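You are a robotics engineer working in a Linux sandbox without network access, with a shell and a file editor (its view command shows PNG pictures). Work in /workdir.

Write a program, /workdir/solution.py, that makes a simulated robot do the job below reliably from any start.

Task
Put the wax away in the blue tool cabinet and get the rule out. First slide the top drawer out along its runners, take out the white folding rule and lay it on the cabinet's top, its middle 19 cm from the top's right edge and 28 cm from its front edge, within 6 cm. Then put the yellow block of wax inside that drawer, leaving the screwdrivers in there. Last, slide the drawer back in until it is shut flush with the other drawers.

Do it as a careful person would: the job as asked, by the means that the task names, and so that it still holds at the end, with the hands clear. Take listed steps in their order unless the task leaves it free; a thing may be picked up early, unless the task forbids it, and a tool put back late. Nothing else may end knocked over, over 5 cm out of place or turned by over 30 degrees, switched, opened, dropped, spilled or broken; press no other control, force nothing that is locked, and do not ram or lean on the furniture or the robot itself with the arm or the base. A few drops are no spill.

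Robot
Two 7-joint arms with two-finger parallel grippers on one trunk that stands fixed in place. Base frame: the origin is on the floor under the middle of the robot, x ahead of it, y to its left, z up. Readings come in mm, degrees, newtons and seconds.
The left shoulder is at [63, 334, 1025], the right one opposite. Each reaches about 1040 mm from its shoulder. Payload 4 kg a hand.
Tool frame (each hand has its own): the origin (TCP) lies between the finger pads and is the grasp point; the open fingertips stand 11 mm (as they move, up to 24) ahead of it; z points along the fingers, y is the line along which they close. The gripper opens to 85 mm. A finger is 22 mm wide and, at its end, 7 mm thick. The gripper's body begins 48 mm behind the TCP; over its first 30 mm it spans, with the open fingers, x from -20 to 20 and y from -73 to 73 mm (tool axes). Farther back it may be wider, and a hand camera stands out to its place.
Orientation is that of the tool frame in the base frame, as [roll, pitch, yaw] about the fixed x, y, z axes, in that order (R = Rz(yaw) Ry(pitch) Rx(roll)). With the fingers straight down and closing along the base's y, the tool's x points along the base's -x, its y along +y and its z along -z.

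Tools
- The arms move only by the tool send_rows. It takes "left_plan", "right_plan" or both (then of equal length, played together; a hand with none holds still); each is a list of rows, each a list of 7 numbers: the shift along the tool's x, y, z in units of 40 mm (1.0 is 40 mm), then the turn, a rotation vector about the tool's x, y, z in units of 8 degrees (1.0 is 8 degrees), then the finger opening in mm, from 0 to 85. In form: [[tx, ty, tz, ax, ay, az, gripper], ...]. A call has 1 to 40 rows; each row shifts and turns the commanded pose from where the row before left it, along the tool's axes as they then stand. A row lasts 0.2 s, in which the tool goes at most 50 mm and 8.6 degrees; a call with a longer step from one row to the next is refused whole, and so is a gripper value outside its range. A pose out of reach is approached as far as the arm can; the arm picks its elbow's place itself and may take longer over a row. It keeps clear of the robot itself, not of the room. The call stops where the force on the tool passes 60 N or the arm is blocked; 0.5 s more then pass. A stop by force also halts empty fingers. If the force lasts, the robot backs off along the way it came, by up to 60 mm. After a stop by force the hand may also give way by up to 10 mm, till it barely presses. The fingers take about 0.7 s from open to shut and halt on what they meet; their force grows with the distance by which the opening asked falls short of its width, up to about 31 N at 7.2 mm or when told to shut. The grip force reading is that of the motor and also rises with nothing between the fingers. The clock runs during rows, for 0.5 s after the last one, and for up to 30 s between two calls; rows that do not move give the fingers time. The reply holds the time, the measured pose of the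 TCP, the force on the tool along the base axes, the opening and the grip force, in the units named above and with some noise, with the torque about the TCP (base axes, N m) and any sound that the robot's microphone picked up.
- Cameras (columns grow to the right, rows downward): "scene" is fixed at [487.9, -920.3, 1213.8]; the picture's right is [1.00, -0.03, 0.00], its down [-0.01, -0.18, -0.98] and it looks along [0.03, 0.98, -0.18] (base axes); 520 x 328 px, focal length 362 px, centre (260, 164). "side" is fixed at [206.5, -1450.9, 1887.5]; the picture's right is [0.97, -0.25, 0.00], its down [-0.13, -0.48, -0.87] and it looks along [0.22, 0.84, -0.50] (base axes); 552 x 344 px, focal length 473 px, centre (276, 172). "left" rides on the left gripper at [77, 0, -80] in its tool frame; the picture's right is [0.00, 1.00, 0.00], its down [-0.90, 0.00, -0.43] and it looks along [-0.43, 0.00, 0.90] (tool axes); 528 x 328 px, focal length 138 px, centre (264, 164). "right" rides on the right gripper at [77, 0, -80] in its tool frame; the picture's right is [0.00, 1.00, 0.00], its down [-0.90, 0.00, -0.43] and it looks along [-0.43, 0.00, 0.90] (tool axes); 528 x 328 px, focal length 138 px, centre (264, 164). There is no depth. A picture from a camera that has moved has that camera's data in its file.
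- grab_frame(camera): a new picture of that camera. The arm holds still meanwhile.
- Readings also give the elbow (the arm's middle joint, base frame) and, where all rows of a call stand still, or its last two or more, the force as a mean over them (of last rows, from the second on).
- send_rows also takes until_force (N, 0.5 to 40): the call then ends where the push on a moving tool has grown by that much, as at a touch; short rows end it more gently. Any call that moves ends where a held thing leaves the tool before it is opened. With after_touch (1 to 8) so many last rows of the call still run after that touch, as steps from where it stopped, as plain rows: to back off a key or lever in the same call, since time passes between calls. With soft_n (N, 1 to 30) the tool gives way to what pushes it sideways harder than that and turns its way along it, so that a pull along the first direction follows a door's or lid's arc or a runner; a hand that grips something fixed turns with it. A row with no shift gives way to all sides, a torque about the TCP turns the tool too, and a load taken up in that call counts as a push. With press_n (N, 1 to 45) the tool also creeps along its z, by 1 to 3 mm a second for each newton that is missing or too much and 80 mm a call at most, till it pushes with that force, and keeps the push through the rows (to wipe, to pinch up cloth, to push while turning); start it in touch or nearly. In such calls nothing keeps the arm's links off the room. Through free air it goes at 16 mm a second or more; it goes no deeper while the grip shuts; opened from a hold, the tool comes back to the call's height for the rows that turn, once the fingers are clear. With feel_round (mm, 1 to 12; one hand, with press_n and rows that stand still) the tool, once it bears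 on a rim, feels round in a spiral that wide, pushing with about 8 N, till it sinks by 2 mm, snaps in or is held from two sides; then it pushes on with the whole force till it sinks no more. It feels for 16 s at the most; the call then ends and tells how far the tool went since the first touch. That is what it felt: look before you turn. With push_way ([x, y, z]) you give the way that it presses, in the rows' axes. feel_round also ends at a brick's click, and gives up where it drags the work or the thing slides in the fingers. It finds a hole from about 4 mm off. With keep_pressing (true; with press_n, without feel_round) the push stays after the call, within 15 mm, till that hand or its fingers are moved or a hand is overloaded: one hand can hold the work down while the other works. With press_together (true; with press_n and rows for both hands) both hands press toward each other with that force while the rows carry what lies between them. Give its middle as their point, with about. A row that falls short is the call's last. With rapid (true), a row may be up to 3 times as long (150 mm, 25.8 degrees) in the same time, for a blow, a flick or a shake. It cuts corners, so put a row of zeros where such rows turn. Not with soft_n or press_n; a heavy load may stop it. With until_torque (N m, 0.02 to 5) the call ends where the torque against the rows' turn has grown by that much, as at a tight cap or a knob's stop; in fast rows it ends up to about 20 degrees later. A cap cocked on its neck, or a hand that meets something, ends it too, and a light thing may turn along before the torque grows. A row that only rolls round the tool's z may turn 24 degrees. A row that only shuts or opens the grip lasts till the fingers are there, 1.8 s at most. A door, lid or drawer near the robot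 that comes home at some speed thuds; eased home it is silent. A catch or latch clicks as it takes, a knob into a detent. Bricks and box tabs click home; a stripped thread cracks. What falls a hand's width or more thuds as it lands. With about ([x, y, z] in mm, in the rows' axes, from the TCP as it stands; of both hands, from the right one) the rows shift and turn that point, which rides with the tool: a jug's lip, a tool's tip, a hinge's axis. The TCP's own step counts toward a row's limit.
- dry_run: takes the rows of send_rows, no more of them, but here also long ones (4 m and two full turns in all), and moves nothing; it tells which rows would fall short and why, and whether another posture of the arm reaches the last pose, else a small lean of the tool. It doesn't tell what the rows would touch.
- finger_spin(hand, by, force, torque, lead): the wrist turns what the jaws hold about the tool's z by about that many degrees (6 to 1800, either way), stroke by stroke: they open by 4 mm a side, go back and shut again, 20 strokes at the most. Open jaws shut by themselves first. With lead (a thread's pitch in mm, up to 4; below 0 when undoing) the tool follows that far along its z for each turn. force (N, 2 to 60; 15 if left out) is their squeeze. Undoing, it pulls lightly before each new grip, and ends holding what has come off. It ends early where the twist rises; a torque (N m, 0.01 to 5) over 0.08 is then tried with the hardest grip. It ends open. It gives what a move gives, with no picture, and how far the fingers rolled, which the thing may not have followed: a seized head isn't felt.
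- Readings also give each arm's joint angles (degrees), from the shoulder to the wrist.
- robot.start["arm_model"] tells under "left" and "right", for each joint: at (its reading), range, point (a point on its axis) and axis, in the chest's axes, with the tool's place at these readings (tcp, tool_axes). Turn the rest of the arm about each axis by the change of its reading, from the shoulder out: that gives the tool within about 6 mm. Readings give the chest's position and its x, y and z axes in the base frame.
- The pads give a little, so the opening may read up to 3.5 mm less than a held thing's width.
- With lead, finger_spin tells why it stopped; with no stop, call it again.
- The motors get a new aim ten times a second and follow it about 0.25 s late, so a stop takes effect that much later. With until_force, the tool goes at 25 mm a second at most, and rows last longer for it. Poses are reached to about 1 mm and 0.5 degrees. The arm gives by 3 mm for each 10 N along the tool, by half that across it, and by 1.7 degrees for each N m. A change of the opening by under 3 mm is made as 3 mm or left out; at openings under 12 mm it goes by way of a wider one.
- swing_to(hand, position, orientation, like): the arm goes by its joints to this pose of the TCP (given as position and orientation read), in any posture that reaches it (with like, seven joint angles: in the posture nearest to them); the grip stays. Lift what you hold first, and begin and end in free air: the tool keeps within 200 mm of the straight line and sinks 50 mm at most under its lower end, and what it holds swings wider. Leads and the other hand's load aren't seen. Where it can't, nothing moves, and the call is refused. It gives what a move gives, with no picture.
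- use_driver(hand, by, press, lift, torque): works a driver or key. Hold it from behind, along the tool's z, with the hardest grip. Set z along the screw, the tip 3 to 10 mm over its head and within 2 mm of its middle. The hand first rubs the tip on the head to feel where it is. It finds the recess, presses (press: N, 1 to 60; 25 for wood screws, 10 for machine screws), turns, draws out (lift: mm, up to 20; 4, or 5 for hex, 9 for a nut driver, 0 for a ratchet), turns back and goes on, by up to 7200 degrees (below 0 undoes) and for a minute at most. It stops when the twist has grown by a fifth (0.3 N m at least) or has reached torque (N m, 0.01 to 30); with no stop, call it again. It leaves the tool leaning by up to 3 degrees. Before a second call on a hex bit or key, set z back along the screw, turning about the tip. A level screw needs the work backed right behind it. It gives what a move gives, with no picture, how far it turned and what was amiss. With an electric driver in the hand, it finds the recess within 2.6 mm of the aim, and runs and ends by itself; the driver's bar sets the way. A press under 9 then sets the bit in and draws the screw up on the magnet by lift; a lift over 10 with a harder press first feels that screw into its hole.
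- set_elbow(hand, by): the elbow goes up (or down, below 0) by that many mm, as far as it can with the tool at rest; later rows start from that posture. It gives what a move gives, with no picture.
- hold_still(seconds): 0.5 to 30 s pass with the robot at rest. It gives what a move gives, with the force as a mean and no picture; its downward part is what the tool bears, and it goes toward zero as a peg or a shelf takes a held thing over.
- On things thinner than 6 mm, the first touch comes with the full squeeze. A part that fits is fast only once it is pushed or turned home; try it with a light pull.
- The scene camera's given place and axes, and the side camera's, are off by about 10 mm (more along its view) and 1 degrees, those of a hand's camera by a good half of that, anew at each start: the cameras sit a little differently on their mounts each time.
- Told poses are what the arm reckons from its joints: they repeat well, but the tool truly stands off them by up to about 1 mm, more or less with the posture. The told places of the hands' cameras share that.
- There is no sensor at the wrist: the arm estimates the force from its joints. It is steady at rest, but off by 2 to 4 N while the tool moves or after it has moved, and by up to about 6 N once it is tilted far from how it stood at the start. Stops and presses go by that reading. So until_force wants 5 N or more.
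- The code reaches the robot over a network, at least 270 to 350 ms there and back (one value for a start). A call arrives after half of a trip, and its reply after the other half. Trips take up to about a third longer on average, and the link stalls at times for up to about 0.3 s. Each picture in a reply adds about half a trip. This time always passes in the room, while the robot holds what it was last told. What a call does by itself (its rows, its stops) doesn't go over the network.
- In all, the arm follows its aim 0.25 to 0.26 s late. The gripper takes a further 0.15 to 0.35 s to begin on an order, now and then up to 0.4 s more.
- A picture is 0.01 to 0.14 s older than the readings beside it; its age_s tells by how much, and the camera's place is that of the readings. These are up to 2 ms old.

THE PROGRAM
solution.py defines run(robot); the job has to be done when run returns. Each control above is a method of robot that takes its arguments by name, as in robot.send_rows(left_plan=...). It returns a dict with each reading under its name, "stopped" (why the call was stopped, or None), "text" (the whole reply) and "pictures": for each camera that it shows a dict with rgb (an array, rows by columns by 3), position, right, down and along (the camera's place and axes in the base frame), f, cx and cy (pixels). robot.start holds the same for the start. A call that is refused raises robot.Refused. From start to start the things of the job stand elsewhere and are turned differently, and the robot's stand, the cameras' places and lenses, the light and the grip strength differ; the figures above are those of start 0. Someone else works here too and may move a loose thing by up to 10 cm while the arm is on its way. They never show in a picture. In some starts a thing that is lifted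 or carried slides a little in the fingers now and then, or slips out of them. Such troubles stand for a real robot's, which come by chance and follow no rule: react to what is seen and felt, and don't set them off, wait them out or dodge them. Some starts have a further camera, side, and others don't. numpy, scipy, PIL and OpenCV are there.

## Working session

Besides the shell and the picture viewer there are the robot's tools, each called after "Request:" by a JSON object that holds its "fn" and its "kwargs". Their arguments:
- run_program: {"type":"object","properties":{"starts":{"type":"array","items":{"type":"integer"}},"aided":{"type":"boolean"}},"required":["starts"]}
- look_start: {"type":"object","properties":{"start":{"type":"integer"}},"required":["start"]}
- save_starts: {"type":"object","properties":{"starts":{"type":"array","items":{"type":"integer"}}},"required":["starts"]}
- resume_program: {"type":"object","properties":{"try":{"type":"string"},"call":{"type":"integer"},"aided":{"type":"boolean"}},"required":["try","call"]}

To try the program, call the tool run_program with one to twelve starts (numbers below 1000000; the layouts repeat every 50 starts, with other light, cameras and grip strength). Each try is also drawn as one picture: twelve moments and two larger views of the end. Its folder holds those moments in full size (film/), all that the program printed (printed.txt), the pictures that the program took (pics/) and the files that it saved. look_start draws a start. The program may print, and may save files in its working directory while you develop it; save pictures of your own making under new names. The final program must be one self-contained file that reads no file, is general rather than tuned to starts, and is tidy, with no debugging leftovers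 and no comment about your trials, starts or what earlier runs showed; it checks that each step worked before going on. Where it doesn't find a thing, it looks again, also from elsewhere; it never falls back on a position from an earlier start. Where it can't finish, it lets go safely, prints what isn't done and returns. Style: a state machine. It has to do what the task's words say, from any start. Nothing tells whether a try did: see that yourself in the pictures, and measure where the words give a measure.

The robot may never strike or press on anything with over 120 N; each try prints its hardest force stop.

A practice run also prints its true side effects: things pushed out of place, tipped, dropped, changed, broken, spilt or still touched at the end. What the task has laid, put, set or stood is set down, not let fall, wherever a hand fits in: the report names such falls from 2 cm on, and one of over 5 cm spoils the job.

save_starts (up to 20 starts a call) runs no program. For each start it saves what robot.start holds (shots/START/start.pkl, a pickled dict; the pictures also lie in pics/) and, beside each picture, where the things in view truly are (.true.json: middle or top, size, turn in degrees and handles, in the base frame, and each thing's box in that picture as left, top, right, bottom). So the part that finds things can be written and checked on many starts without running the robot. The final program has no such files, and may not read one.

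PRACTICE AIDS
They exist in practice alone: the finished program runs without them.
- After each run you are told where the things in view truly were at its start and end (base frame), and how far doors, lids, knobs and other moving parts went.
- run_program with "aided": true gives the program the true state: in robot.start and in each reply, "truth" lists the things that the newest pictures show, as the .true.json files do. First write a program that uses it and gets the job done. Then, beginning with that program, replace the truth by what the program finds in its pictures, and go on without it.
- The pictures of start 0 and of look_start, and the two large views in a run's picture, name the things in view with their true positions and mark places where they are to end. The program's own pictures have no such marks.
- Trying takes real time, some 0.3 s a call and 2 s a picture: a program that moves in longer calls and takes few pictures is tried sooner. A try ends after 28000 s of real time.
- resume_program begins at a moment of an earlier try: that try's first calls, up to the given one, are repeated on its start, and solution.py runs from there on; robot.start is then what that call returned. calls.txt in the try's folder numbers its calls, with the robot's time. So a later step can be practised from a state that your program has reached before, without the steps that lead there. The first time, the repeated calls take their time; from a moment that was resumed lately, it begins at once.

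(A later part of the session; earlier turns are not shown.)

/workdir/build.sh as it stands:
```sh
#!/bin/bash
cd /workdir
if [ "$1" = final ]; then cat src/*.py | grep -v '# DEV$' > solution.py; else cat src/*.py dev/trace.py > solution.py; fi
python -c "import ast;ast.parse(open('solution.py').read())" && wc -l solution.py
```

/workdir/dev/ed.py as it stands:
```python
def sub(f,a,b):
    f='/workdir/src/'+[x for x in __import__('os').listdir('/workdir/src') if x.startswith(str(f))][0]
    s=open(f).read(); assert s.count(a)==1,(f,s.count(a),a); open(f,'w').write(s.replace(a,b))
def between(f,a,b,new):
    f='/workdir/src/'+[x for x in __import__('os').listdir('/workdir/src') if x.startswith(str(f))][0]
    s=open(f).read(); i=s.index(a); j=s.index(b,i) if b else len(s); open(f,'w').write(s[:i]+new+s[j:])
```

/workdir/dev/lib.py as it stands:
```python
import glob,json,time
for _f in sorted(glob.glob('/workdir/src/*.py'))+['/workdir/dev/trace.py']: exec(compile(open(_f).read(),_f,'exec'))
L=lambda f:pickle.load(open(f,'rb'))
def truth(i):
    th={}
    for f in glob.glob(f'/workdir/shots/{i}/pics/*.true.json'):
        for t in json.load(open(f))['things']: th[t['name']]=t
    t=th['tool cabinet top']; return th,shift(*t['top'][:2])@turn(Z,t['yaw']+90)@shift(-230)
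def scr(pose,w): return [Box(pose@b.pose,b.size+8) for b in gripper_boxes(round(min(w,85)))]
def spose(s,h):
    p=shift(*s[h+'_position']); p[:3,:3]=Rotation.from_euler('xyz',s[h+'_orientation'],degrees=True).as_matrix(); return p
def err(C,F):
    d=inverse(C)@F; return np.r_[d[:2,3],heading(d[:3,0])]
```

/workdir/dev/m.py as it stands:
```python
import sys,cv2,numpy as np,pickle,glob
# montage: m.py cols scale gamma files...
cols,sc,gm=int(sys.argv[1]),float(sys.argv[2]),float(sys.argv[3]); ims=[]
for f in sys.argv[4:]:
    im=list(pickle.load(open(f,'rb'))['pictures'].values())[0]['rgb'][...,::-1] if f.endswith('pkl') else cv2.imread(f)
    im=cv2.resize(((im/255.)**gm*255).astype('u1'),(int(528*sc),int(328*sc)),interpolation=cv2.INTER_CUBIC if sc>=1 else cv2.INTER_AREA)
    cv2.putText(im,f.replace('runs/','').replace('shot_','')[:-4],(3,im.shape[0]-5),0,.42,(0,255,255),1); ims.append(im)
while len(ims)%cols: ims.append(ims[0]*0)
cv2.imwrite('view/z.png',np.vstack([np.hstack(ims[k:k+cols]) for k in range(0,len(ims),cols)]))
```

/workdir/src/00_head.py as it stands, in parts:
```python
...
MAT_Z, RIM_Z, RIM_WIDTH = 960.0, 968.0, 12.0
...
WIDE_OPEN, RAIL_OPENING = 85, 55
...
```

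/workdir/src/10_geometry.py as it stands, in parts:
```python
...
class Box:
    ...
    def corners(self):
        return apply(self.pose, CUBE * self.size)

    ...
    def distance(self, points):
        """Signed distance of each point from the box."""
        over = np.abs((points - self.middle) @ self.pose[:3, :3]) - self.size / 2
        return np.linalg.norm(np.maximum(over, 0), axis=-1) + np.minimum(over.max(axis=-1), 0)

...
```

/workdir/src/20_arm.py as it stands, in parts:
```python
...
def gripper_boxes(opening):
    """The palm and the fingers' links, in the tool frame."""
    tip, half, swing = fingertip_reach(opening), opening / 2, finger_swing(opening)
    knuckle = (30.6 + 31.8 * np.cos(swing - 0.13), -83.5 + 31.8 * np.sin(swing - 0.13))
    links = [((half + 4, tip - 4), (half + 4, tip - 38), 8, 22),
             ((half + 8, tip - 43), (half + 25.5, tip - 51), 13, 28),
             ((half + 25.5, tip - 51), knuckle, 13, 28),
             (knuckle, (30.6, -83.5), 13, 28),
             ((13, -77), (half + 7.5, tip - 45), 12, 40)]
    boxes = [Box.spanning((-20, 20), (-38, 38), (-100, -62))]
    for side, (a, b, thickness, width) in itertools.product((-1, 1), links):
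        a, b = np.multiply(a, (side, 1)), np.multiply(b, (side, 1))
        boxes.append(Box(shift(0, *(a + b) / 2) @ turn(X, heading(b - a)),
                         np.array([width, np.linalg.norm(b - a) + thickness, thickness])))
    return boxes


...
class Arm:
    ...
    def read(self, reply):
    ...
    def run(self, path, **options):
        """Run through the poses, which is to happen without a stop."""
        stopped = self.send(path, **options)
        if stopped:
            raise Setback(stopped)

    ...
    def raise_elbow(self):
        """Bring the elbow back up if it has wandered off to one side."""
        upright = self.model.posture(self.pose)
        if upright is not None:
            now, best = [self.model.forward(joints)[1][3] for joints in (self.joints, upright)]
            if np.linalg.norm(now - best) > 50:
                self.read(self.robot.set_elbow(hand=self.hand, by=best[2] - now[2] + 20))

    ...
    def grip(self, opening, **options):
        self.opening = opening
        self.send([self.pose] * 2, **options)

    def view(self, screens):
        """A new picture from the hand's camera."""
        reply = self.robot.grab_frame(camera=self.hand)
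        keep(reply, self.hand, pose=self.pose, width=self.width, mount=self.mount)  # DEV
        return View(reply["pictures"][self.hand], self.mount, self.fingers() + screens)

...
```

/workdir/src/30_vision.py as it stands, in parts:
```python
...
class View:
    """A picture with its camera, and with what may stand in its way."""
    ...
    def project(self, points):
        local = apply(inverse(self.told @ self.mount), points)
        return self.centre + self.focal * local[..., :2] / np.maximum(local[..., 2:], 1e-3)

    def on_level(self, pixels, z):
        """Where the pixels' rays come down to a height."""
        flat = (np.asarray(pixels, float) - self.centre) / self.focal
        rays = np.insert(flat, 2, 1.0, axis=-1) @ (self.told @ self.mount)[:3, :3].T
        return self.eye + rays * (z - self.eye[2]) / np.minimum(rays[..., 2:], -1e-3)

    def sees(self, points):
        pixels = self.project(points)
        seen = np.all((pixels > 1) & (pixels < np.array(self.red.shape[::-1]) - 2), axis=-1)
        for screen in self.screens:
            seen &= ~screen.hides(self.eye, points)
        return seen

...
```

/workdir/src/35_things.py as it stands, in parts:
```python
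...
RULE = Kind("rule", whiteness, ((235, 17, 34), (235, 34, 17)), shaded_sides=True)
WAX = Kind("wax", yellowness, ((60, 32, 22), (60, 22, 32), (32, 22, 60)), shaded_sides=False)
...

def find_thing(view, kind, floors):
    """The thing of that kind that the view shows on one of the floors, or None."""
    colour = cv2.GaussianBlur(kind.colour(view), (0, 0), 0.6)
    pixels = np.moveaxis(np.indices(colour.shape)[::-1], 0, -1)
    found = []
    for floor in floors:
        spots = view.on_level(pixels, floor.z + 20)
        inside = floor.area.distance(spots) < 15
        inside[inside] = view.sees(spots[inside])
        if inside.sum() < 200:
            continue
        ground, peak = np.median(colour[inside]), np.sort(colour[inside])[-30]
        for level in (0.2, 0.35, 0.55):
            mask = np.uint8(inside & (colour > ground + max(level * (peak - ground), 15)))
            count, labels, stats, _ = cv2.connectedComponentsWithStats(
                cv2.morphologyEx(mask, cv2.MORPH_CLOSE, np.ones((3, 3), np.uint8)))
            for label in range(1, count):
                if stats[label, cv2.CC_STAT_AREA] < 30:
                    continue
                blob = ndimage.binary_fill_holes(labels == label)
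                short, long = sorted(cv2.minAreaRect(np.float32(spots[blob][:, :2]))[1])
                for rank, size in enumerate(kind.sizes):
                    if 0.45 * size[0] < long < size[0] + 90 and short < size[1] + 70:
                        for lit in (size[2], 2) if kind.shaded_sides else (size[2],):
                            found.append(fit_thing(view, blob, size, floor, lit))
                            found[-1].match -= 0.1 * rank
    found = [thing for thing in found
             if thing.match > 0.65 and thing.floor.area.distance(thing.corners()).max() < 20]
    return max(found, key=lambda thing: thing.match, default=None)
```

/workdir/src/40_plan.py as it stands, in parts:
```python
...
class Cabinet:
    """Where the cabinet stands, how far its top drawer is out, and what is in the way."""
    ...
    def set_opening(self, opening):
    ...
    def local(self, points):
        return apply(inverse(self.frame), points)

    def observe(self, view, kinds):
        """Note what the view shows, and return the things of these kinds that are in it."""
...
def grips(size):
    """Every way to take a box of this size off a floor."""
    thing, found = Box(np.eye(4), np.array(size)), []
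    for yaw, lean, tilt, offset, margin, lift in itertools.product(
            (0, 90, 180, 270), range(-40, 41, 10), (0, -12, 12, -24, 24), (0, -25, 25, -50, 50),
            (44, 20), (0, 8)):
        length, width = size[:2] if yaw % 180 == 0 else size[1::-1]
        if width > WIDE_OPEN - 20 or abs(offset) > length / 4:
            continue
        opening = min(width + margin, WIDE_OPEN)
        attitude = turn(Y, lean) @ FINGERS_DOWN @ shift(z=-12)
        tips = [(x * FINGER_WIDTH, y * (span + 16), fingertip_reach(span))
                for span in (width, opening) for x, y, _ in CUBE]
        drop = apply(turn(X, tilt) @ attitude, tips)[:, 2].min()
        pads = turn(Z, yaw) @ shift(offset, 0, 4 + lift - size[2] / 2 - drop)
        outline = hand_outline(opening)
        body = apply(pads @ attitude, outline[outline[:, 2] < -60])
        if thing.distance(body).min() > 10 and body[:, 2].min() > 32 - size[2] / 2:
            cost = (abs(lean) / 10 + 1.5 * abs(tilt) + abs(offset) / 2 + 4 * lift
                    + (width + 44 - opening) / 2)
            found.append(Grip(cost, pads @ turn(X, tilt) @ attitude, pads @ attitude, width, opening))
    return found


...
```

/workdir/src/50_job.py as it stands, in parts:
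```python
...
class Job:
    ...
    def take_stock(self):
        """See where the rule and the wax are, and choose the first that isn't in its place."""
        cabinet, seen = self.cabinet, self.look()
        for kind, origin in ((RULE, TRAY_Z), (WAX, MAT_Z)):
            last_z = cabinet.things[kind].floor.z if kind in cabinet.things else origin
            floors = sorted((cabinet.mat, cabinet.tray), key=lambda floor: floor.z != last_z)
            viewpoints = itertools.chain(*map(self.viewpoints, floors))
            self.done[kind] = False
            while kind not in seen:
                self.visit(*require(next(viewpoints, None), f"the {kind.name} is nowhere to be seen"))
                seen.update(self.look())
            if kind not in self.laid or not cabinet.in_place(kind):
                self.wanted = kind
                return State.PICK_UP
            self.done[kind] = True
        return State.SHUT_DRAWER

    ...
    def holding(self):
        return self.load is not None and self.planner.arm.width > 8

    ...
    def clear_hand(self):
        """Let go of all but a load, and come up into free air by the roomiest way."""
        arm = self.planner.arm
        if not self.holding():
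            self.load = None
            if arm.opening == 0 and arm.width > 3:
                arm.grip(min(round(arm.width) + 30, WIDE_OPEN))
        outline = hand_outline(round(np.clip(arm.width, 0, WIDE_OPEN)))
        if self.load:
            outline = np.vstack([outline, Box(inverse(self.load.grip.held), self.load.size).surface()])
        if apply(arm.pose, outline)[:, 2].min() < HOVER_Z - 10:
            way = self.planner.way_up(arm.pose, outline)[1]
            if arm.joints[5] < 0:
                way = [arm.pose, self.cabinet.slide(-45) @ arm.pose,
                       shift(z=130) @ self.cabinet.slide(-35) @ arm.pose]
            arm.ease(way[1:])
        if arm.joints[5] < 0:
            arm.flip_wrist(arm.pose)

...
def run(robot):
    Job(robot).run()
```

```bash
cd /workdir && head -125 runs/009_start0/printed.txt | cut -c1-260; python dev/m.py 3 1 0.7 runs/009_start0/shot_{09,10,11,12,13,14,15,26,27}*.pkl
```

```text
    0.0 l __init__<__init__ 321,197,1227 o 180,0,180 F 0,0,0 w 85.1 q 40,-2,12,75,1,106,153
    0.0 r __init__<__init__ 356,-120,1172 o -180,0,180 F 0,0,0 w 85.1 q 35,7,0,76,0,97,145
STATE SURVEY
  spot score 1.2267127
    4.9 l park<survey 329,485,1150 o -180,0,-60 F -1,0,1 w 85.1 q 8,-2,37,89,1,92,89
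    9.2 r park<survey 328,-485,1149 o 180,0,60 F 0,1,1 w 85.1 q 1,-2,30,89,1,92,89
    12.4 l travel<survey 610,220,1169 o -173,7,-146 F -2,0,0 w 85.1 q 21,29,21,47,-11,96,141
    15.3 l travel<survey 650,90,1171 o -166,-5,-93 F -2,-1,-1 w 85.1 q 29,40,27,29,-20,98,76
    18.8 l travel<survey 581,156,1170 o 180,-5,-19 F -1,-1,0 w 85.1 q 33,33,39,42,-23,105,12
    20.2 l raise_elbow<survey 581,156,1170 o 180,-5,-18 F -2,0,-1 w 85.1 q 31,33,32,41,-19,104,9 left hand out of reach, approached as far as the arm can: row 1
    24.1 l park<survey 328,485,1149 o -180,0,-60 F -1,-1,0 w 85.1 q 3,-2,33,89,1,92,90
    28.7 r travel<survey 611,-40,1171 o 169,10,162 F 0,-1,0 w 85.1 q 30,36,6,35,-4,94,137
    31.9 r travel<survey 650,91,1170 o 152,-10,108 F -2,-1,0 w 85.1 q 40,40,13,34,-10,77,74
    35.5 r travel<survey 579,24,1170 o -180,-15,34 F -1,0,1 w 85.1 q 42,37,25,34,-18,96,6
  rim fit [ 8.5  8.7 -0.2 -0.6  3.3 -1.8 -0.1  0.2 -0.   5.6  2.5 -4.8 -0.4 -0.5 -0.2] 649 0.5452545898928065
  FRAME [718.5  98.1] -0.16 true ([718.0, 100.0, 960.0], 0.0)
  SEEN #6 wax [ 73.  25. 971.] yaw 81 m0.96  err [ 1. -2.  0.] -1 clutter 416 0
STATE CRACK_DRAWER
    43.3 r travel<flip_wrist 342,136,1119 o 128,-13,139 F -1,0,0 w 85.1 q 60,2,1,114,1,11,73
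    46.3 r swing<flip_wrist 355,158,1100 o 111,-15,143 F -1,1,1 w 85.1 q 59,9,0,128,0,-28,74
    47.9 r travel<crack_drawer 392,219,1038 o 96,-8,140 F -2,1,0 w 85.1 q 75,35,12,127,-15,-64,80
    50.3 r move<crack_drawer 393,219,917 o 96,-8,139 F -2,2,1 w 55.2 q 75,56,11,126,-17,-82,73
    53.5 r ease<crack_drawer 452,219,917 o 96,-8,139 F -2,2,0 w 55.2 q 68,56,14,121,-9,-78,72
    55.8 r grip<crack_drawer 452,219,918 o 96,-7,139 F -2,3,2 w 27.3 q 69,56,14,121,-9,-78,72
    58.4 r move<pull_to 355,218,918 o 96,-7,140 F 2,2,1 w 26.8 q 79,55,10,129,-22,-84,75
    60.2 r grip<clear_hand 352,218,919 o 97,-8,140 F -1,0,0 w 57.6 q 79,55,10,129,-21,-84,74
    68.0 r ease<clear_hand 316,218,1049 o 97,-8,140 F 0,1,1 w 57.6 q 85,31,9,131,-28,-65,86
    69.7 r travel<flip_wrist 302,186,1100 o 111,-20,148 F -1,0,0 w 57.6 q 64,10,-1,129,1,-28,68
    72.6 r swing<flip_wrist 290,164,1120 o 129,-17,142 F 0,1,1 w 57.6 q 63,2,-2,114,0,11,69
STATE DRAW_OUT
    75.7 r go<draw_out 385,98,1060 o -180,0,90 F 0,1,1 w 85.1 q 57,32,9,60,-5,88,40
  OPENING 97.0 97.0985166528086
    78.2 r draw_out 384,100,970 o 180,0,90 F 0,-1,2 w 85.1 q 57,34,7,73,-4,73,40
    81.0 r ease<draw_out 385,99,920 o 180,0,90 F -1,-1,2 w 85.1 q 57,37,8,78,-5,65,41
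    83.3 r grip<draw_out 383,99,921 o 180,0,90 F -3,-1,2 w 52.8 q 58,36,8,79,-5,65,41
    88.0 r move<pull_to 170,98,920 o 178,-2,90 F 3,-2,1 w 52.8 q 80,24,5,101,-1,53,15
    89.8 r grip<clear_hand 166,99,920 o 178,-2,90 F 0,0,1 w 83.6 q 81,24,5,101,0,53,14
    94.8 r ease<clear_hand 166,99,1022 o 178,-2,90 F 0,-1,-1 w 83.6 q 80,18,4,90,0,70,14
    96.7 r go<visit 303,30,1101 o -180,0,56 F 0,1,1 w 83.6 q 67,16,16,77,-5,87,5
STATE TAKE_STOCK
  SEEN #8 rule [-171. -151.  816.] yaw 55 m0.93  err [-0. -3.  0.] -0 clutter 416 57
STATE PICK_UP
  PLAN l c4/g4 o61 r457 l(-38,-14) roll-70 aside0
    103.5 r park<use 328,-485,1153 o 180,0,60 F -2,0,0 w 83.6 q 11,-3,40,89,2,93,89
    108.8 l go<pick_up 322,-45,1038 o 180,-40,-126 F 0,-1,0 w 61.2 q 34,21,6,96,-43,75,114
  SEEN #9 rule [-171. -149.  816.] yaw 54 m0.95  err [-0. -1.  0.] -1 clutter 416 57
    117.2 l ease<pick_up 321,-43,875 o 180,-40,-125 F 1,-1,1 w 61.2 q 31,36,2,108,-52,56,135
  SEEN #10 rule [-169. -144.  816.] yaw 54 m0.94  err [2. 4. 0.] -1 clutter 416 57
    121.5 l ease<pick_up 324,-39,830 o -179,-40,-126 F 1,-2,1 w 61.2 q 30,41,2,110,-57,52,143
    124.5 l grip<pick_up 323,-40,830 o -179,-40,-126 F 1,-2,1 w 16.7 q 30,41,2,110,-57,52,143
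    133.7 l ease<pick_up 324,-40,1036 o 180,-40,-126 F 0,-1,-2 w 16.7 q 32,21,5,96,-43,75,114
STATE SET_DOWN
  PLAN l c2/g4 o61 r798 l(-21,-34) roll-32 aside0
    138.1 l set_down 694,-65,1036 o 180,-39,-70 F -1,-2,0 w 0.0 q 29,45,20,54,-50,64,68 stopped in row 18 (left hand): the held thing left the tool; the commanded pose is now the measured one
SET_DOWN: stopped in row 18 (left hand): the held thing left the tool; the commanded pose is now the measured one
STATE RECOVER
STATE TAKE_STOCK
  SEEN #11 clutter 556 57
    143.1 l go<visit 303,30,1100 o 180,0,-51 F 0,-1,-1 w 85.1 q 75,10,30,86,-5,85,6
  SEEN #12 wax [ 73.  25. 971.] yaw 80 m0.91  err [ 1. -1.  0.] -2 clutter 556 204
    147.0 l go<visit 303,-71,1100 o -180,0,1 F -2,1,-1 w 85.1 q 82,24,38,70,-14,90,-48
    148.3 l raise_elbow<go 303,-71,1100 o -180,0,1 F -1,0,0 w 85.1 q 79,23,33,70,-12,90,-49 left hand out of reach, approached as far as the arm can: row 1
  SEEN #13 clutter 556 169
    150.7 l raise_elbow<go 303,-71,1100 o -180,0,1 F -1,0,-1 w 85.1 q 76,22,27,70,-10,90,-51 left hand out of reach, approached as far as the arm can: row 1
    153.9 l go<visit 332,206,1099 o 180,0,-84 F -1,0,0 w 85.1 q 49,-3,24,99,1,83,59
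    155.0 l move<settle 333,205,1100 o 180,0,-85 F -1,0,0 w 85.1 q 49,-2,24,99,1,84,59
  SEEN #14 wax [ 73.  27. 971.] yaw 78 m0.89  err [1. 1. 0.] -4 clutter 556 219
    158.9 l park<use 327,485,1150 o -180,0,-60 F -1,0,0 w 85.1 q 28,-4,55,90,3,92,87
    162.4 l swing<park 328,485,1150 o -180,0,-60 F -2,0,-1 w 85.1 q -13,-1,17,89,1,92,89
    167.5 r go<visit 304,29,1099 o -180,0,56 F -2,0,1 w 83.6 q 62,16,8,77,-2,86,2
    168.5 r move<settle 303,29,1100 o -180,0,56 F -1,0,0 w 83.6 q 62,16,8,77,-2,87,3
  SEEN #15 clutter 556 182
    172.6 r go<visit 301,-70,1100 o -180,0,107 F -1,0,0 w 83.6 q 50,6,3,90,0,84,60
  SEEN #16 rule [ 161. -187.  977.] yaw 104 m0.98  err [ 3. -3.  0.] 1 wax [ 76.  26. 971.] yaw 81 m0.92  err [ 3. -0.  0.] -1 clutter 417 182
STATE PICK_UP
  PLAN l c6/g4 o61 r717 l(-26,-30) roll-41 aside8
    178.3 r park<use 329,-485,1150 o -180,0,60 F -1,-1,1 w 83.6 q 7,-2,36,89,1,93,90
    183.9 l go<pick_up 653,-84,1040 o 180,-40,-76 F 0,-1,0 w 61.2 q 19,42,-6,59,-33,58,66
    185.0 l move<settle 656,-81,1038 o -180,-40,-76 F 0,-3,0 w 61.2 q 18,42,-6,60,-33,57,67
  SEEN #17 clutter 417 182
PICK_UP: the rule isn't seen where it was
STATE RECOVER
STATE TAKE_STOCK
  SEEN #18 clutter 417 182
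    190.2 l go<visit 658,28,1140 o 180,-20,-27 F -2,-1,-1 w 85.1 q 34,38,20,40,-15,84,6
  SEEN #19 rule [ 158. -184.  977.] yaw 102 m0.98  err [0. 1. 0.] -1 wax [ 73.  27. 971.] yaw 82 m0.96  err [0. 0. 0.] -0 clutter 386 182
STATE PICK_UP
  PLAN r c3/g3 o61 r634 l(30,-5) roll-100 aside0
    196.9 l park<use 329,485,1152 o -180,0,-60 F 0,0,0 w 85.1 q -3,-2,26,89,1,93,90
    202.0 r go<pick_up 648,-91,1037 o 180,29,-78 F 0,1,1 w 61.6 q 22,51,45,43,-62,103,-76
    203.0 r move<settle 648,-91,1038 o -180,30,-78 F -1,0,2 w 61.6 q 22,51,44,44,-62,103,-75
    204.9 r raise_elbow<go 648,-91,1038 o -180,30,-78 F -1,0,-1 w 61.6 q 16,48,24,44,-47,96,-80 right hand out of reach, approached as far as the arm can: row 1
  SEEN #20 rule [406. -34. 977.] yaw 89 m0.91  err [248. 150.   0.] -14 wax [ 69.  28. 971.] yaw 82 m0.96  err [-3.  2.  0.] 0 clutter 448 182
PICK_UP: the rule lies elsewhere now
STATE RECOVER
STATE TAKE_STOCK
  SEEN #21 rule [404. -34. 977.] yaw 91 m0.90  err [247. 150.   0.] -12 wax [ 68.  28. 971.] yaw 81 m0.97  err [-4.  1.  0.] -1 clutter 446 182
STATE PICK_UP
PICK_UP: no hand can get at the rule
STATE RECOVER
STATE TAKE_STOCK
  SEEN #22 rule [406. -34. 977.] yaw 90 m0.91  err [248. 150.   0.] -13 wax [ 69.  28. 971.] yaw 80 m0.94  err [-3.  2.  0.] -2 clutter 448 182
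STATE PICK_UP
PICK_UP: no hand can get at the rule
STATE RECOVER
STATE TAKE_STOCK
  SEEN #23 rule [406. -34. 977.] yaw 90 m0.91  err [248. 150.   0.] -13 wax [ 69.  30. 971.] yaw 80 m0.94  err [-4.  4.  0.] -2 clutter 446 182
STATE PICK_UP
PICK_UP: no hand can get at the rule
STATE RECOVER
STATE TAKE_STOCK
  SEEN #24 rule [406. -34. 977.] yaw 90 m0.91  err [248. 150.   0.] -13 wax [ 68.  28. 971.] yaw 81 m0.97  err [-4.  1.  0.] -1 clutter 446 182
STATE PICK_UP
PICK_UP: no hand can get at the rule
STATE RECOVER
STATE TAKE_STOCK
  SEEN #25 rule [405. -35. 977.] yaw 91 m0.90  err [247. 149.   0.] -12 wax [ 69.  28. 971.] yaw 80 m0.94  err [-3.  2.  0.] -2 clutter 446 182
STATE PICK_UP
PICK_UP: no hand can get at the rule
STATE RECOVER
STATE TAKE_STOCK
  SEEN #26 rule [ 157. -186.  977.] yaw 102 m0.88  err [-1. -1.  0.] -1 wax [ 69.  28. 971.] yaw 80 m0.94  err [-3.  2.  0.] -2 clutter 386 182
STATE PICK_UP
  PLAN r c3/g3 o61 r633 l(30,-5) roll-100 aside0
    219.0 r go<pick_up 647,-94,1039 o -180,30,-78 F 0,0,0 w 61.6 q 16,48,24,44,-47,97,-79
```

View /workdir/view/z.png

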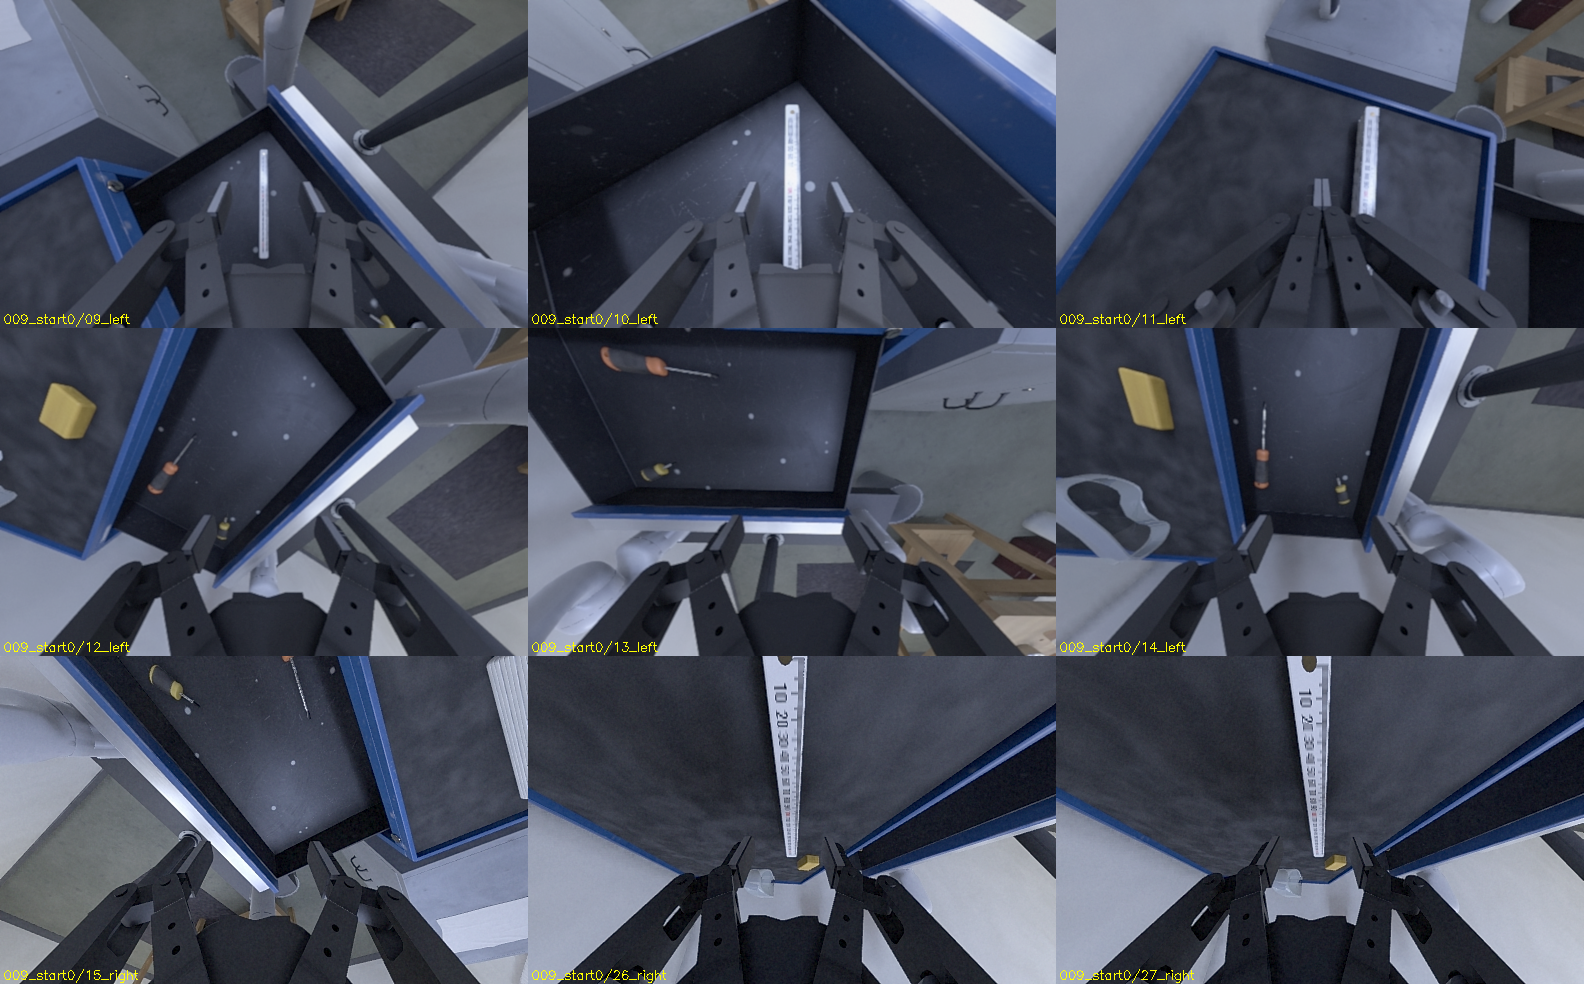

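```bash
cd /workdir && cat > dev/dbg.py <<'E'
# dbg.py kind files... : draw the candidates of find_thing
exec(open('dev/lib.py').read())
kind={'rule':RULE,'wax':WAX}[sys.argv[1]]; ims=[]
orig=fit_thing
for f in sys.argv[2:]:
    r=L(f); pic=list(r['pictures'].values())[0]; cab=Cabinet(r['frame']); cab.set_opening(r['opening']); c=[]
    def fit_thing(view,blob,*a):
        t=orig(view,blob,*a); c.append((t,blob,a)); return t
    v=View(pic,r['mount'],scr(r['pose'],max(r['width'],0))); got=cab.observe(v,[kind])
    c.sort(key=lambda x:-x[0].match); print(f,bool(got),[(round(t.match,2),cab.local(t.middle).round().tolist(),a[0],a[2]) for t,b,a in c[:3]])
    im=((pic['rgb'][...,::-1]/255.)**.7*255).astype('u1')
    px=np.moveaxis(np.indices(im.shape[:2])[::-1],0,-1); z=c[0][0].floor.z if c else MAT_Z
    hid=~v.sees(v.on_level(px,z+20)); im[hid]=im[hid]*.7+(0,0,60)
    im=cv2.resize(im,None,fx=1.5,fy=1.5)
    if c:
        t,b,a=c[0]
        for k in cv2.findContours(np.uint8(b),0,1)[0]: cv2.polylines(im,[np.int32(k*1.5)],True,(0,255,0),1)
        cv2.polylines(im,[np.int32(cv2.convexHull(np.float32(v.project(t.corners()).clip(-3e3,3e3)))*1.5)],True,(255,0,255),1)
    ims.append(im)
if len(ims)%2: ims.append(ims[0]*0)
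cv2.imwrite('view/z.png',np.vstack([np.hstack(ims[k:k+2]) for k in range(0,len(ims),2)]))
E
python dev/dbg.py rule runs/009_start0/shot_{11,15,17,27}*.pkl
```

```text
runs/009_start0/shot_11_left.pkl False [(np.float64(0.65), [159.0, -181.0, 977.0], (235, 17, 34), 2), (np.float64(0.58), [158.0, -180.0, 977.0], (235, 17, 34), 2), (np.float64(0.56), [161.0, -182.0, 977.0], (235, 17, 34), 2)]
runs/009_start0/shot_15_right.pkl False [(np.float64(0.57), [160.0, -187.0, 977.0], (235, 17, 34), 34), (np.float64(0.56), [161.0, -191.0, 977.0], (235, 17, 34), 34), (np.float64(0.55), [154.0, -184.0, 968.0], (235, 34, 17), 2)]
runs/009_start0/shot_17_left.pkl False [(np.float64(0.54), [170.0, -237.0, 977.0], (235, 17, 34), 34), (np.float64(0.52), [170.0, -237.0, 977.0], (235, 17, 34), 2), (np.float64(0.24), [177.0, -269.0, 977.0], (235, 17, 34), 2)]
runs/009_start0/shot_27_right.pkl True [(np.float64(0.89), [406.0, -36.0, 977.0], (235, 17, 34), 2), (np.float64(0.81), [158.0, -188.0, 977.0], (235, 17, 34), 34), (np.float64(0.81), [158.0, -188.0, 977.0], (235, 17, 34), 2)]
```

View /workdir/view/z.png

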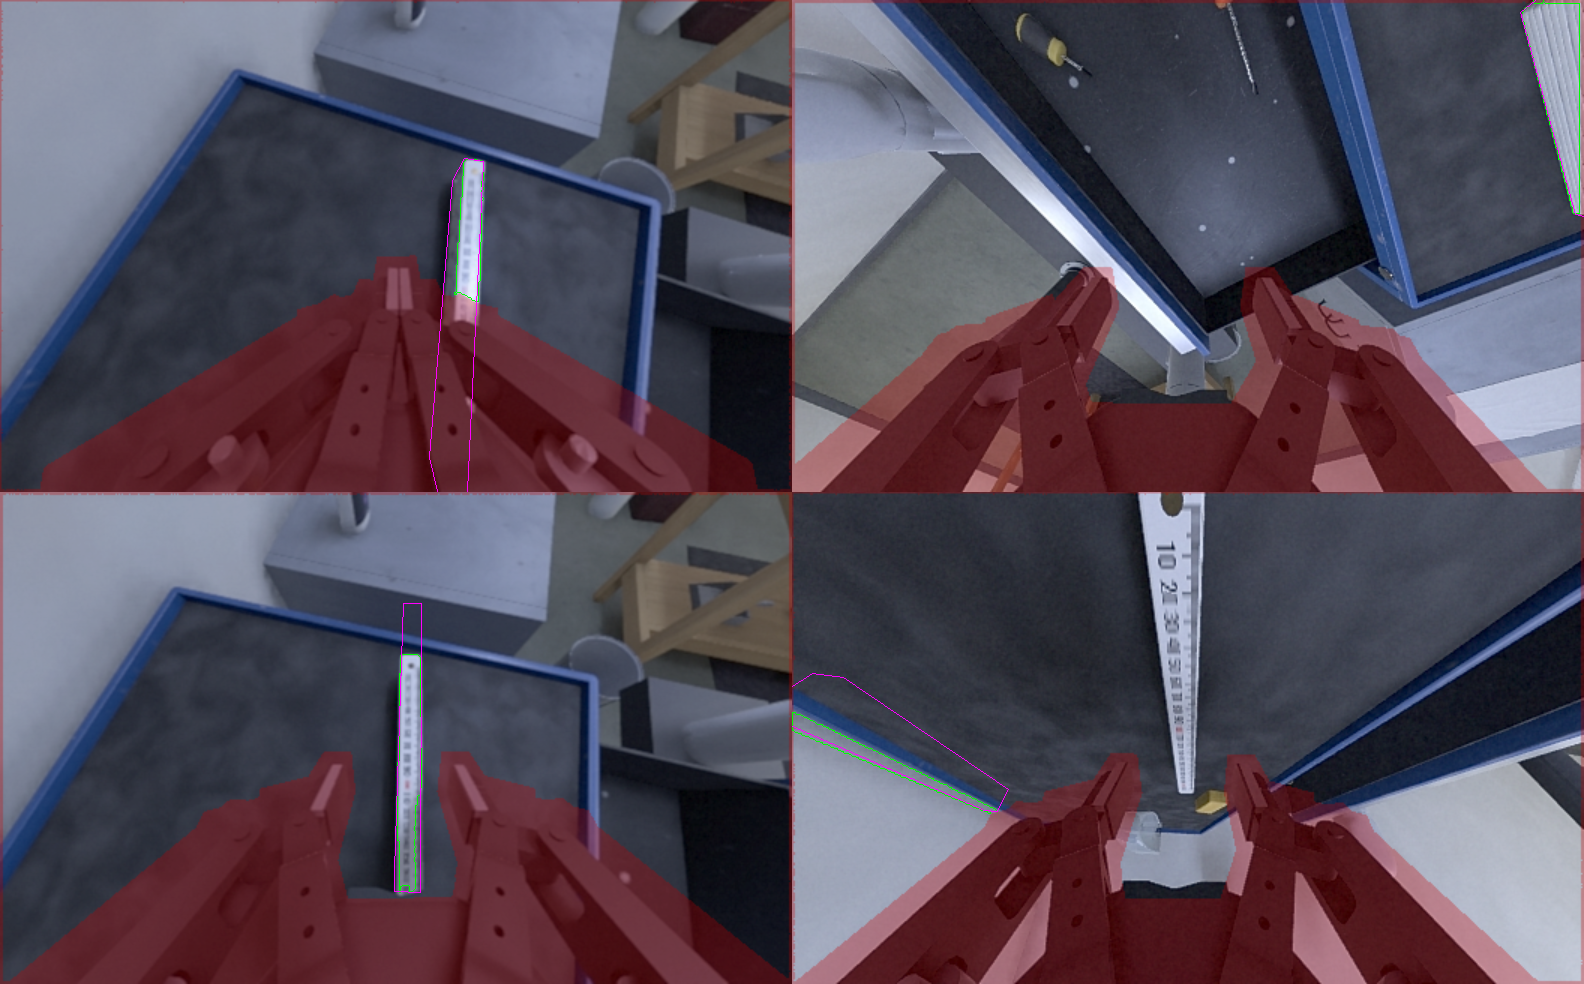

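```bash
cd /workdir && python - <<'E'
exec(open('dev/ed.py').read())
sub(20,'(-38, 38), (-100, -62))','(-38, 38), (-100, -55))')
sub(20,'if np.linalg.norm(now - best) > 50:','if np.linalg.norm(now - best) > 90:')
between(35,'def find_thing',None,'''def blobs(view, colour, floor):
    """Patches of that colour that stand out on the floor, each with its width and length there."""
    pixels = np.moveaxis(np.indices(colour.shape)[::-1], 0, -1)
    spots = view.on_level(pixels, floor.z + 20)
    beyond = floor.area.distance(spots)
    near = beyond < 90
    near[near] = view.sees(spots[near])
    shades = np.sort(colour[near & (beyond < 0)])
    if len(shades) < 200:
        return
    ground, peak = np.median(shades), shades[-30]
    for level in (0.2, 0.35, 0.55):
        mask = np.uint8(near & (colour > ground + max(level * (peak - ground), 15)))
        count, labels, stats, _ = cv2.connectedComponentsWithStats(
            cv2.morphologyEx(mask, cv2.MORPH_CLOSE, np.ones((3, 3), np.uint8)))
        for label in range(1, count):
            if stats[label, cv2.CC_STAT_AREA] >= 30 and beyond[labels == label].max() < 75:
                blob = ndimage.binary_fill_holes(labels == label)
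                yield blob, *sorted(cv2.minAreaRect(np.float32(spots[blob][:, :2]))[1])


def find_thing(view, kind, floors):
    """The thing of that kind that the view shows on one of the floors, or None."""
    colour = cv2.GaussianBlur(kind.colour(view), (0, 0), 0.6)
    found = []
    for floor in floors:
        for (blob, width, length), size in itertools.product(blobs(view, colour, floor), kind.sizes):
            if 0.45 * size[0] < length < size[0] + 90 and width < size[1] + 70:
                for lit in (size[2], 2) if kind.shaded_sides else (size[2],):
                    found.append(fit_thing(view, blob, size, floor, lit))
                    found[-1].match -= 0.1 * kind.sizes.index(size)
    found = [thing for thing in found
             if thing.match > 0.65 and thing.floor.area.distance(thing.middle) < 0]
    return max(found, key=lambda thing: thing.match, default=None)
''')
sub(40,'cost = (abs(lean) / 10 +','cost = (max(-lean / 10, lean / 2) +')
sub(50,'itertools.chain(*map(self.viewpoints, floors))','itertools.chain(*zip(*map(self.viewpoints, floors)))')
sub(50,'''        if not self.holding():
            self.load = None
            if arm.opening == 0 and arm.width > 3:
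                arm.grip(min(round(arm.width) + 30, WIDE_OPEN))
''','''        if self.load and not self.holding():
            opening, self.load = self.load.grip.opening, None
            arm.grip(opening)
        elif not self.load and arm.opening == 0 and arm.width > 3:
            arm.grip(min(round(arm.width) + 30, WIDE_OPEN))
''')
sub(50,'''    Job(robot).run()
''','''    Job(robot).run()
    print(" " * 3000)  # DEV
''')
E
cat > dev/s.py <<'E'
# summary of runs: s.py 010
import sys,glob,re
for d in sorted(glob.glob(f'/workdir/runs/{sys.argv[1]}*'),key=lambda d:(d[:17],int(d.split('start')[1]))):
    print('==',d.split('/')[-1]); out=[]
    for l in open(d+'/printed.txt'):
        l=l.rstrip()
        if not l.strip() or l.startswith(('STATE','  spot','  rim')): continue
        if l.startswith('    '):
            if not re.search('stopped|sound|heard|thud|click',l): continue
            l=re.sub(r' o \S+| q \S+|; the commanded.*','',l)[:150]
        if l.startswith('  SEEN'):
            if len(sys.argv)<3: continue
        print(re.sub(r'\s+',' ',l).replace('. ',' ').replace('.]',']')[:230])
E
./build.sh
```

```text
1440 solution.py
```

Request:
{"fn": "run_program", "kwargs": {"starts": [0,1,2,3], "aided": true}}

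```text
start 0: the program ran to its end; ended at 323 s after 97 calls; force stops 0; side effects: none; picture: runs/010_start0/film.png
truly, at the start (base frame, mm): top tool cabinet drawer middle [609.0, 100.0, 841.0], slid to 0.0 (shut 0.0, open 375.0); tool cabinet top top [718.0, 100.0, 960.0], turned -90.0 degrees; beeswax block middle [561.0, 125.0, 971.0], turned 82.0 degrees; safety goggles middle [699.0, 315.0, 997.0], turned -75.0 degrees
truly, at the end (base frame, mm): top tool cabinet drawer middle [609.0, 100.0, 841.0], slid to -0.0 (shut 0.0, open 375.0); folding rule middle [770.0, -55.0, 977.0], turned 120.0 degrees; tool cabinet top top [718.0, 100.0, 960.0], turned -90.0 degrees; beeswax block middle [654.0, 0.0, 810.0], turned 60.0 degrees; safety goggles middle [699.0, 315.0, 997.0], turned -75.0 degrees
truly, parts that move: top tool cabinet drawer slides from 0 (shut) to 375 (open) mm: 0 at the start, 0 to 311.2 on the way, -0 at the end; second tool cabinet drawer slides from 0 (shut) to 375 (open) mm: 0 at the start, 0 to 0 on the way, 0 at the end; third tool cabinet drawer slides from 0 (shut) to 375 (open) mm: 0 at the start, 0 to 0 on the way, 0 at the end

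start 1: the program ran to its end; ended at 280 s after 80 calls; force stops 0; side effects: none; picture: runs/010_start1/film.png
truly, at the start (base frame, mm): top tool cabinet drawer middle [609.0, 100.0, 841.0], slid to 0.0 (shut 0.0, open 375.0); tool cabinet top top [718.0, 100.0, 960.0], turned -90.0 degrees; beeswax block middle [524.0, 28.0, 971.0], turned -63.0 degrees; safety goggles middle [597.0, 200.0, 997.0], turned -75.0 degrees
truly, at the end (base frame, mm): top tool cabinet drawer middle [609.0, 100.0, 841.0], slid to -0.0 (shut 0.0, open 375.0); folding rule middle [771.0, -48.0, 977.0], turned 61.0 degrees; tool cabinet top top [718.0, 100.0, 960.0], turned -90.0 degrees; beeswax block middle [656.0, -2.0, 810.0], turned -104.0 degrees; safety goggles middle [597.0, 200.0, 997.0], turned -75.0 degrees
truly, parts that move: top tool cabinet drawer slides from 0 (shut) to 375 (open) mm: 0 at the start, 0 to 310.5 on the way, -0 at the end; second tool cabinet drawer slides from 0 (shut) to 375 (open) mm: 0 at the start, 0 to 0 on the way, 0 at the end; third tool cabinet drawer slides from 0 (shut) to 375 (open) mm: 0 at the start, 0 to 0 on the way, 0 at the end

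start 2: the program ran to its end; ended at 327 s after 102 calls; force stops 0; side effects: none; picture: runs/010_start2/film.png
truly, at the start (base frame, mm): top tool cabinet drawer middle [609.0, 150.0, 841.0], slid to 0.0 (shut 0.0, open 375.0); tool cabinet top top [718.0, 150.0, 960.0], turned -90.0 degrees; beeswax block middle [718.0, 168.0, 971.0], turned -82.0 degrees; safety goggles middle [699.0, 351.0, 997.0], turned -75.0 degrees
truly, at the end (base frame, mm): top tool cabinet drawer middle [609.0, 150.0, 841.0], slid to -0.0 (shut 0.0, open 375.0); folding rule middle [772.0, 0.0, 977.0], turned -150.0 degrees; tool cabinet top top [718.0, 150.0, 960.0], turned -90.0 degrees; beeswax block middle [655.0, 49.0, 810.0], turned -120.0 degrees; safety goggles middle [699.0, 351.0, 997.0], turned -75.0 degrees
truly, parts that move: top tool cabinet drawer slides from 0 (shut) to 375 (open) mm: 0 at the start, 0 to 310.1 on the way, -0 at the end; second tool cabinet drawer slides from 0 (shut) to 375 (open) mm: 0 at the start, 0 to 0 on the way, 0 at the end; third tool cabinet drawer slides from 0 (shut) to 375 (open) mm: 0 at the start, 0 to 0 on the way, 0 at the end

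start 3: the program ran to its end; ended at 288 s after 86 calls; force stops 0; side effects: none; picture: runs/010_start3/film.png
truly, at the start (base frame, mm): top tool cabinet drawer middle [609.0, 200.0, 841.0], slid to 0.0 (shut 0.0, open 375.0); tool cabinet top top [718.0, 200.0, 960.0], turned -90.0 degrees; beeswax block middle [581.0, 24.0, 971.0], turned -76.0 degrees; safety goggles middle [663.0, 300.0, 997.0], turned -75.0 degrees
truly, at the end (base frame, mm): top tool cabinet drawer middle [609.0, 200.0, 841.0], slid to -0.0 (shut 0.0, open 375.0); folding rule middle [771.0, 49.0, 977.0], turned -30.0 degrees; tool cabinet top top [718.0, 200.0, 960.0], turned -90.0 degrees; beeswax block middle [655.0, 99.0, 810.0], turned -60.0 degrees; safety goggles middle [663.0, 300.0, 997.0], turned -75.0 degrees; stubby screwdriver middle [572.0, 389.0, 815.0], turned -65.0 degrees
truly, parts that move: top tool cabinet drawer slides from 0 (shut) to 375 (open) mm: 0 at the start, 0 to 310.1 on the way, -0 at the end; second tool cabinet drawer slides from 0 (shut) to 375 (open) mm: 0 at the start, 0 to 0 on the way, 0 at the end; third tool cabinet drawer slides from 0 (shut) to 375 (open) mm: 0 at the start, 0 to 0 on the way, 0 at the end
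```

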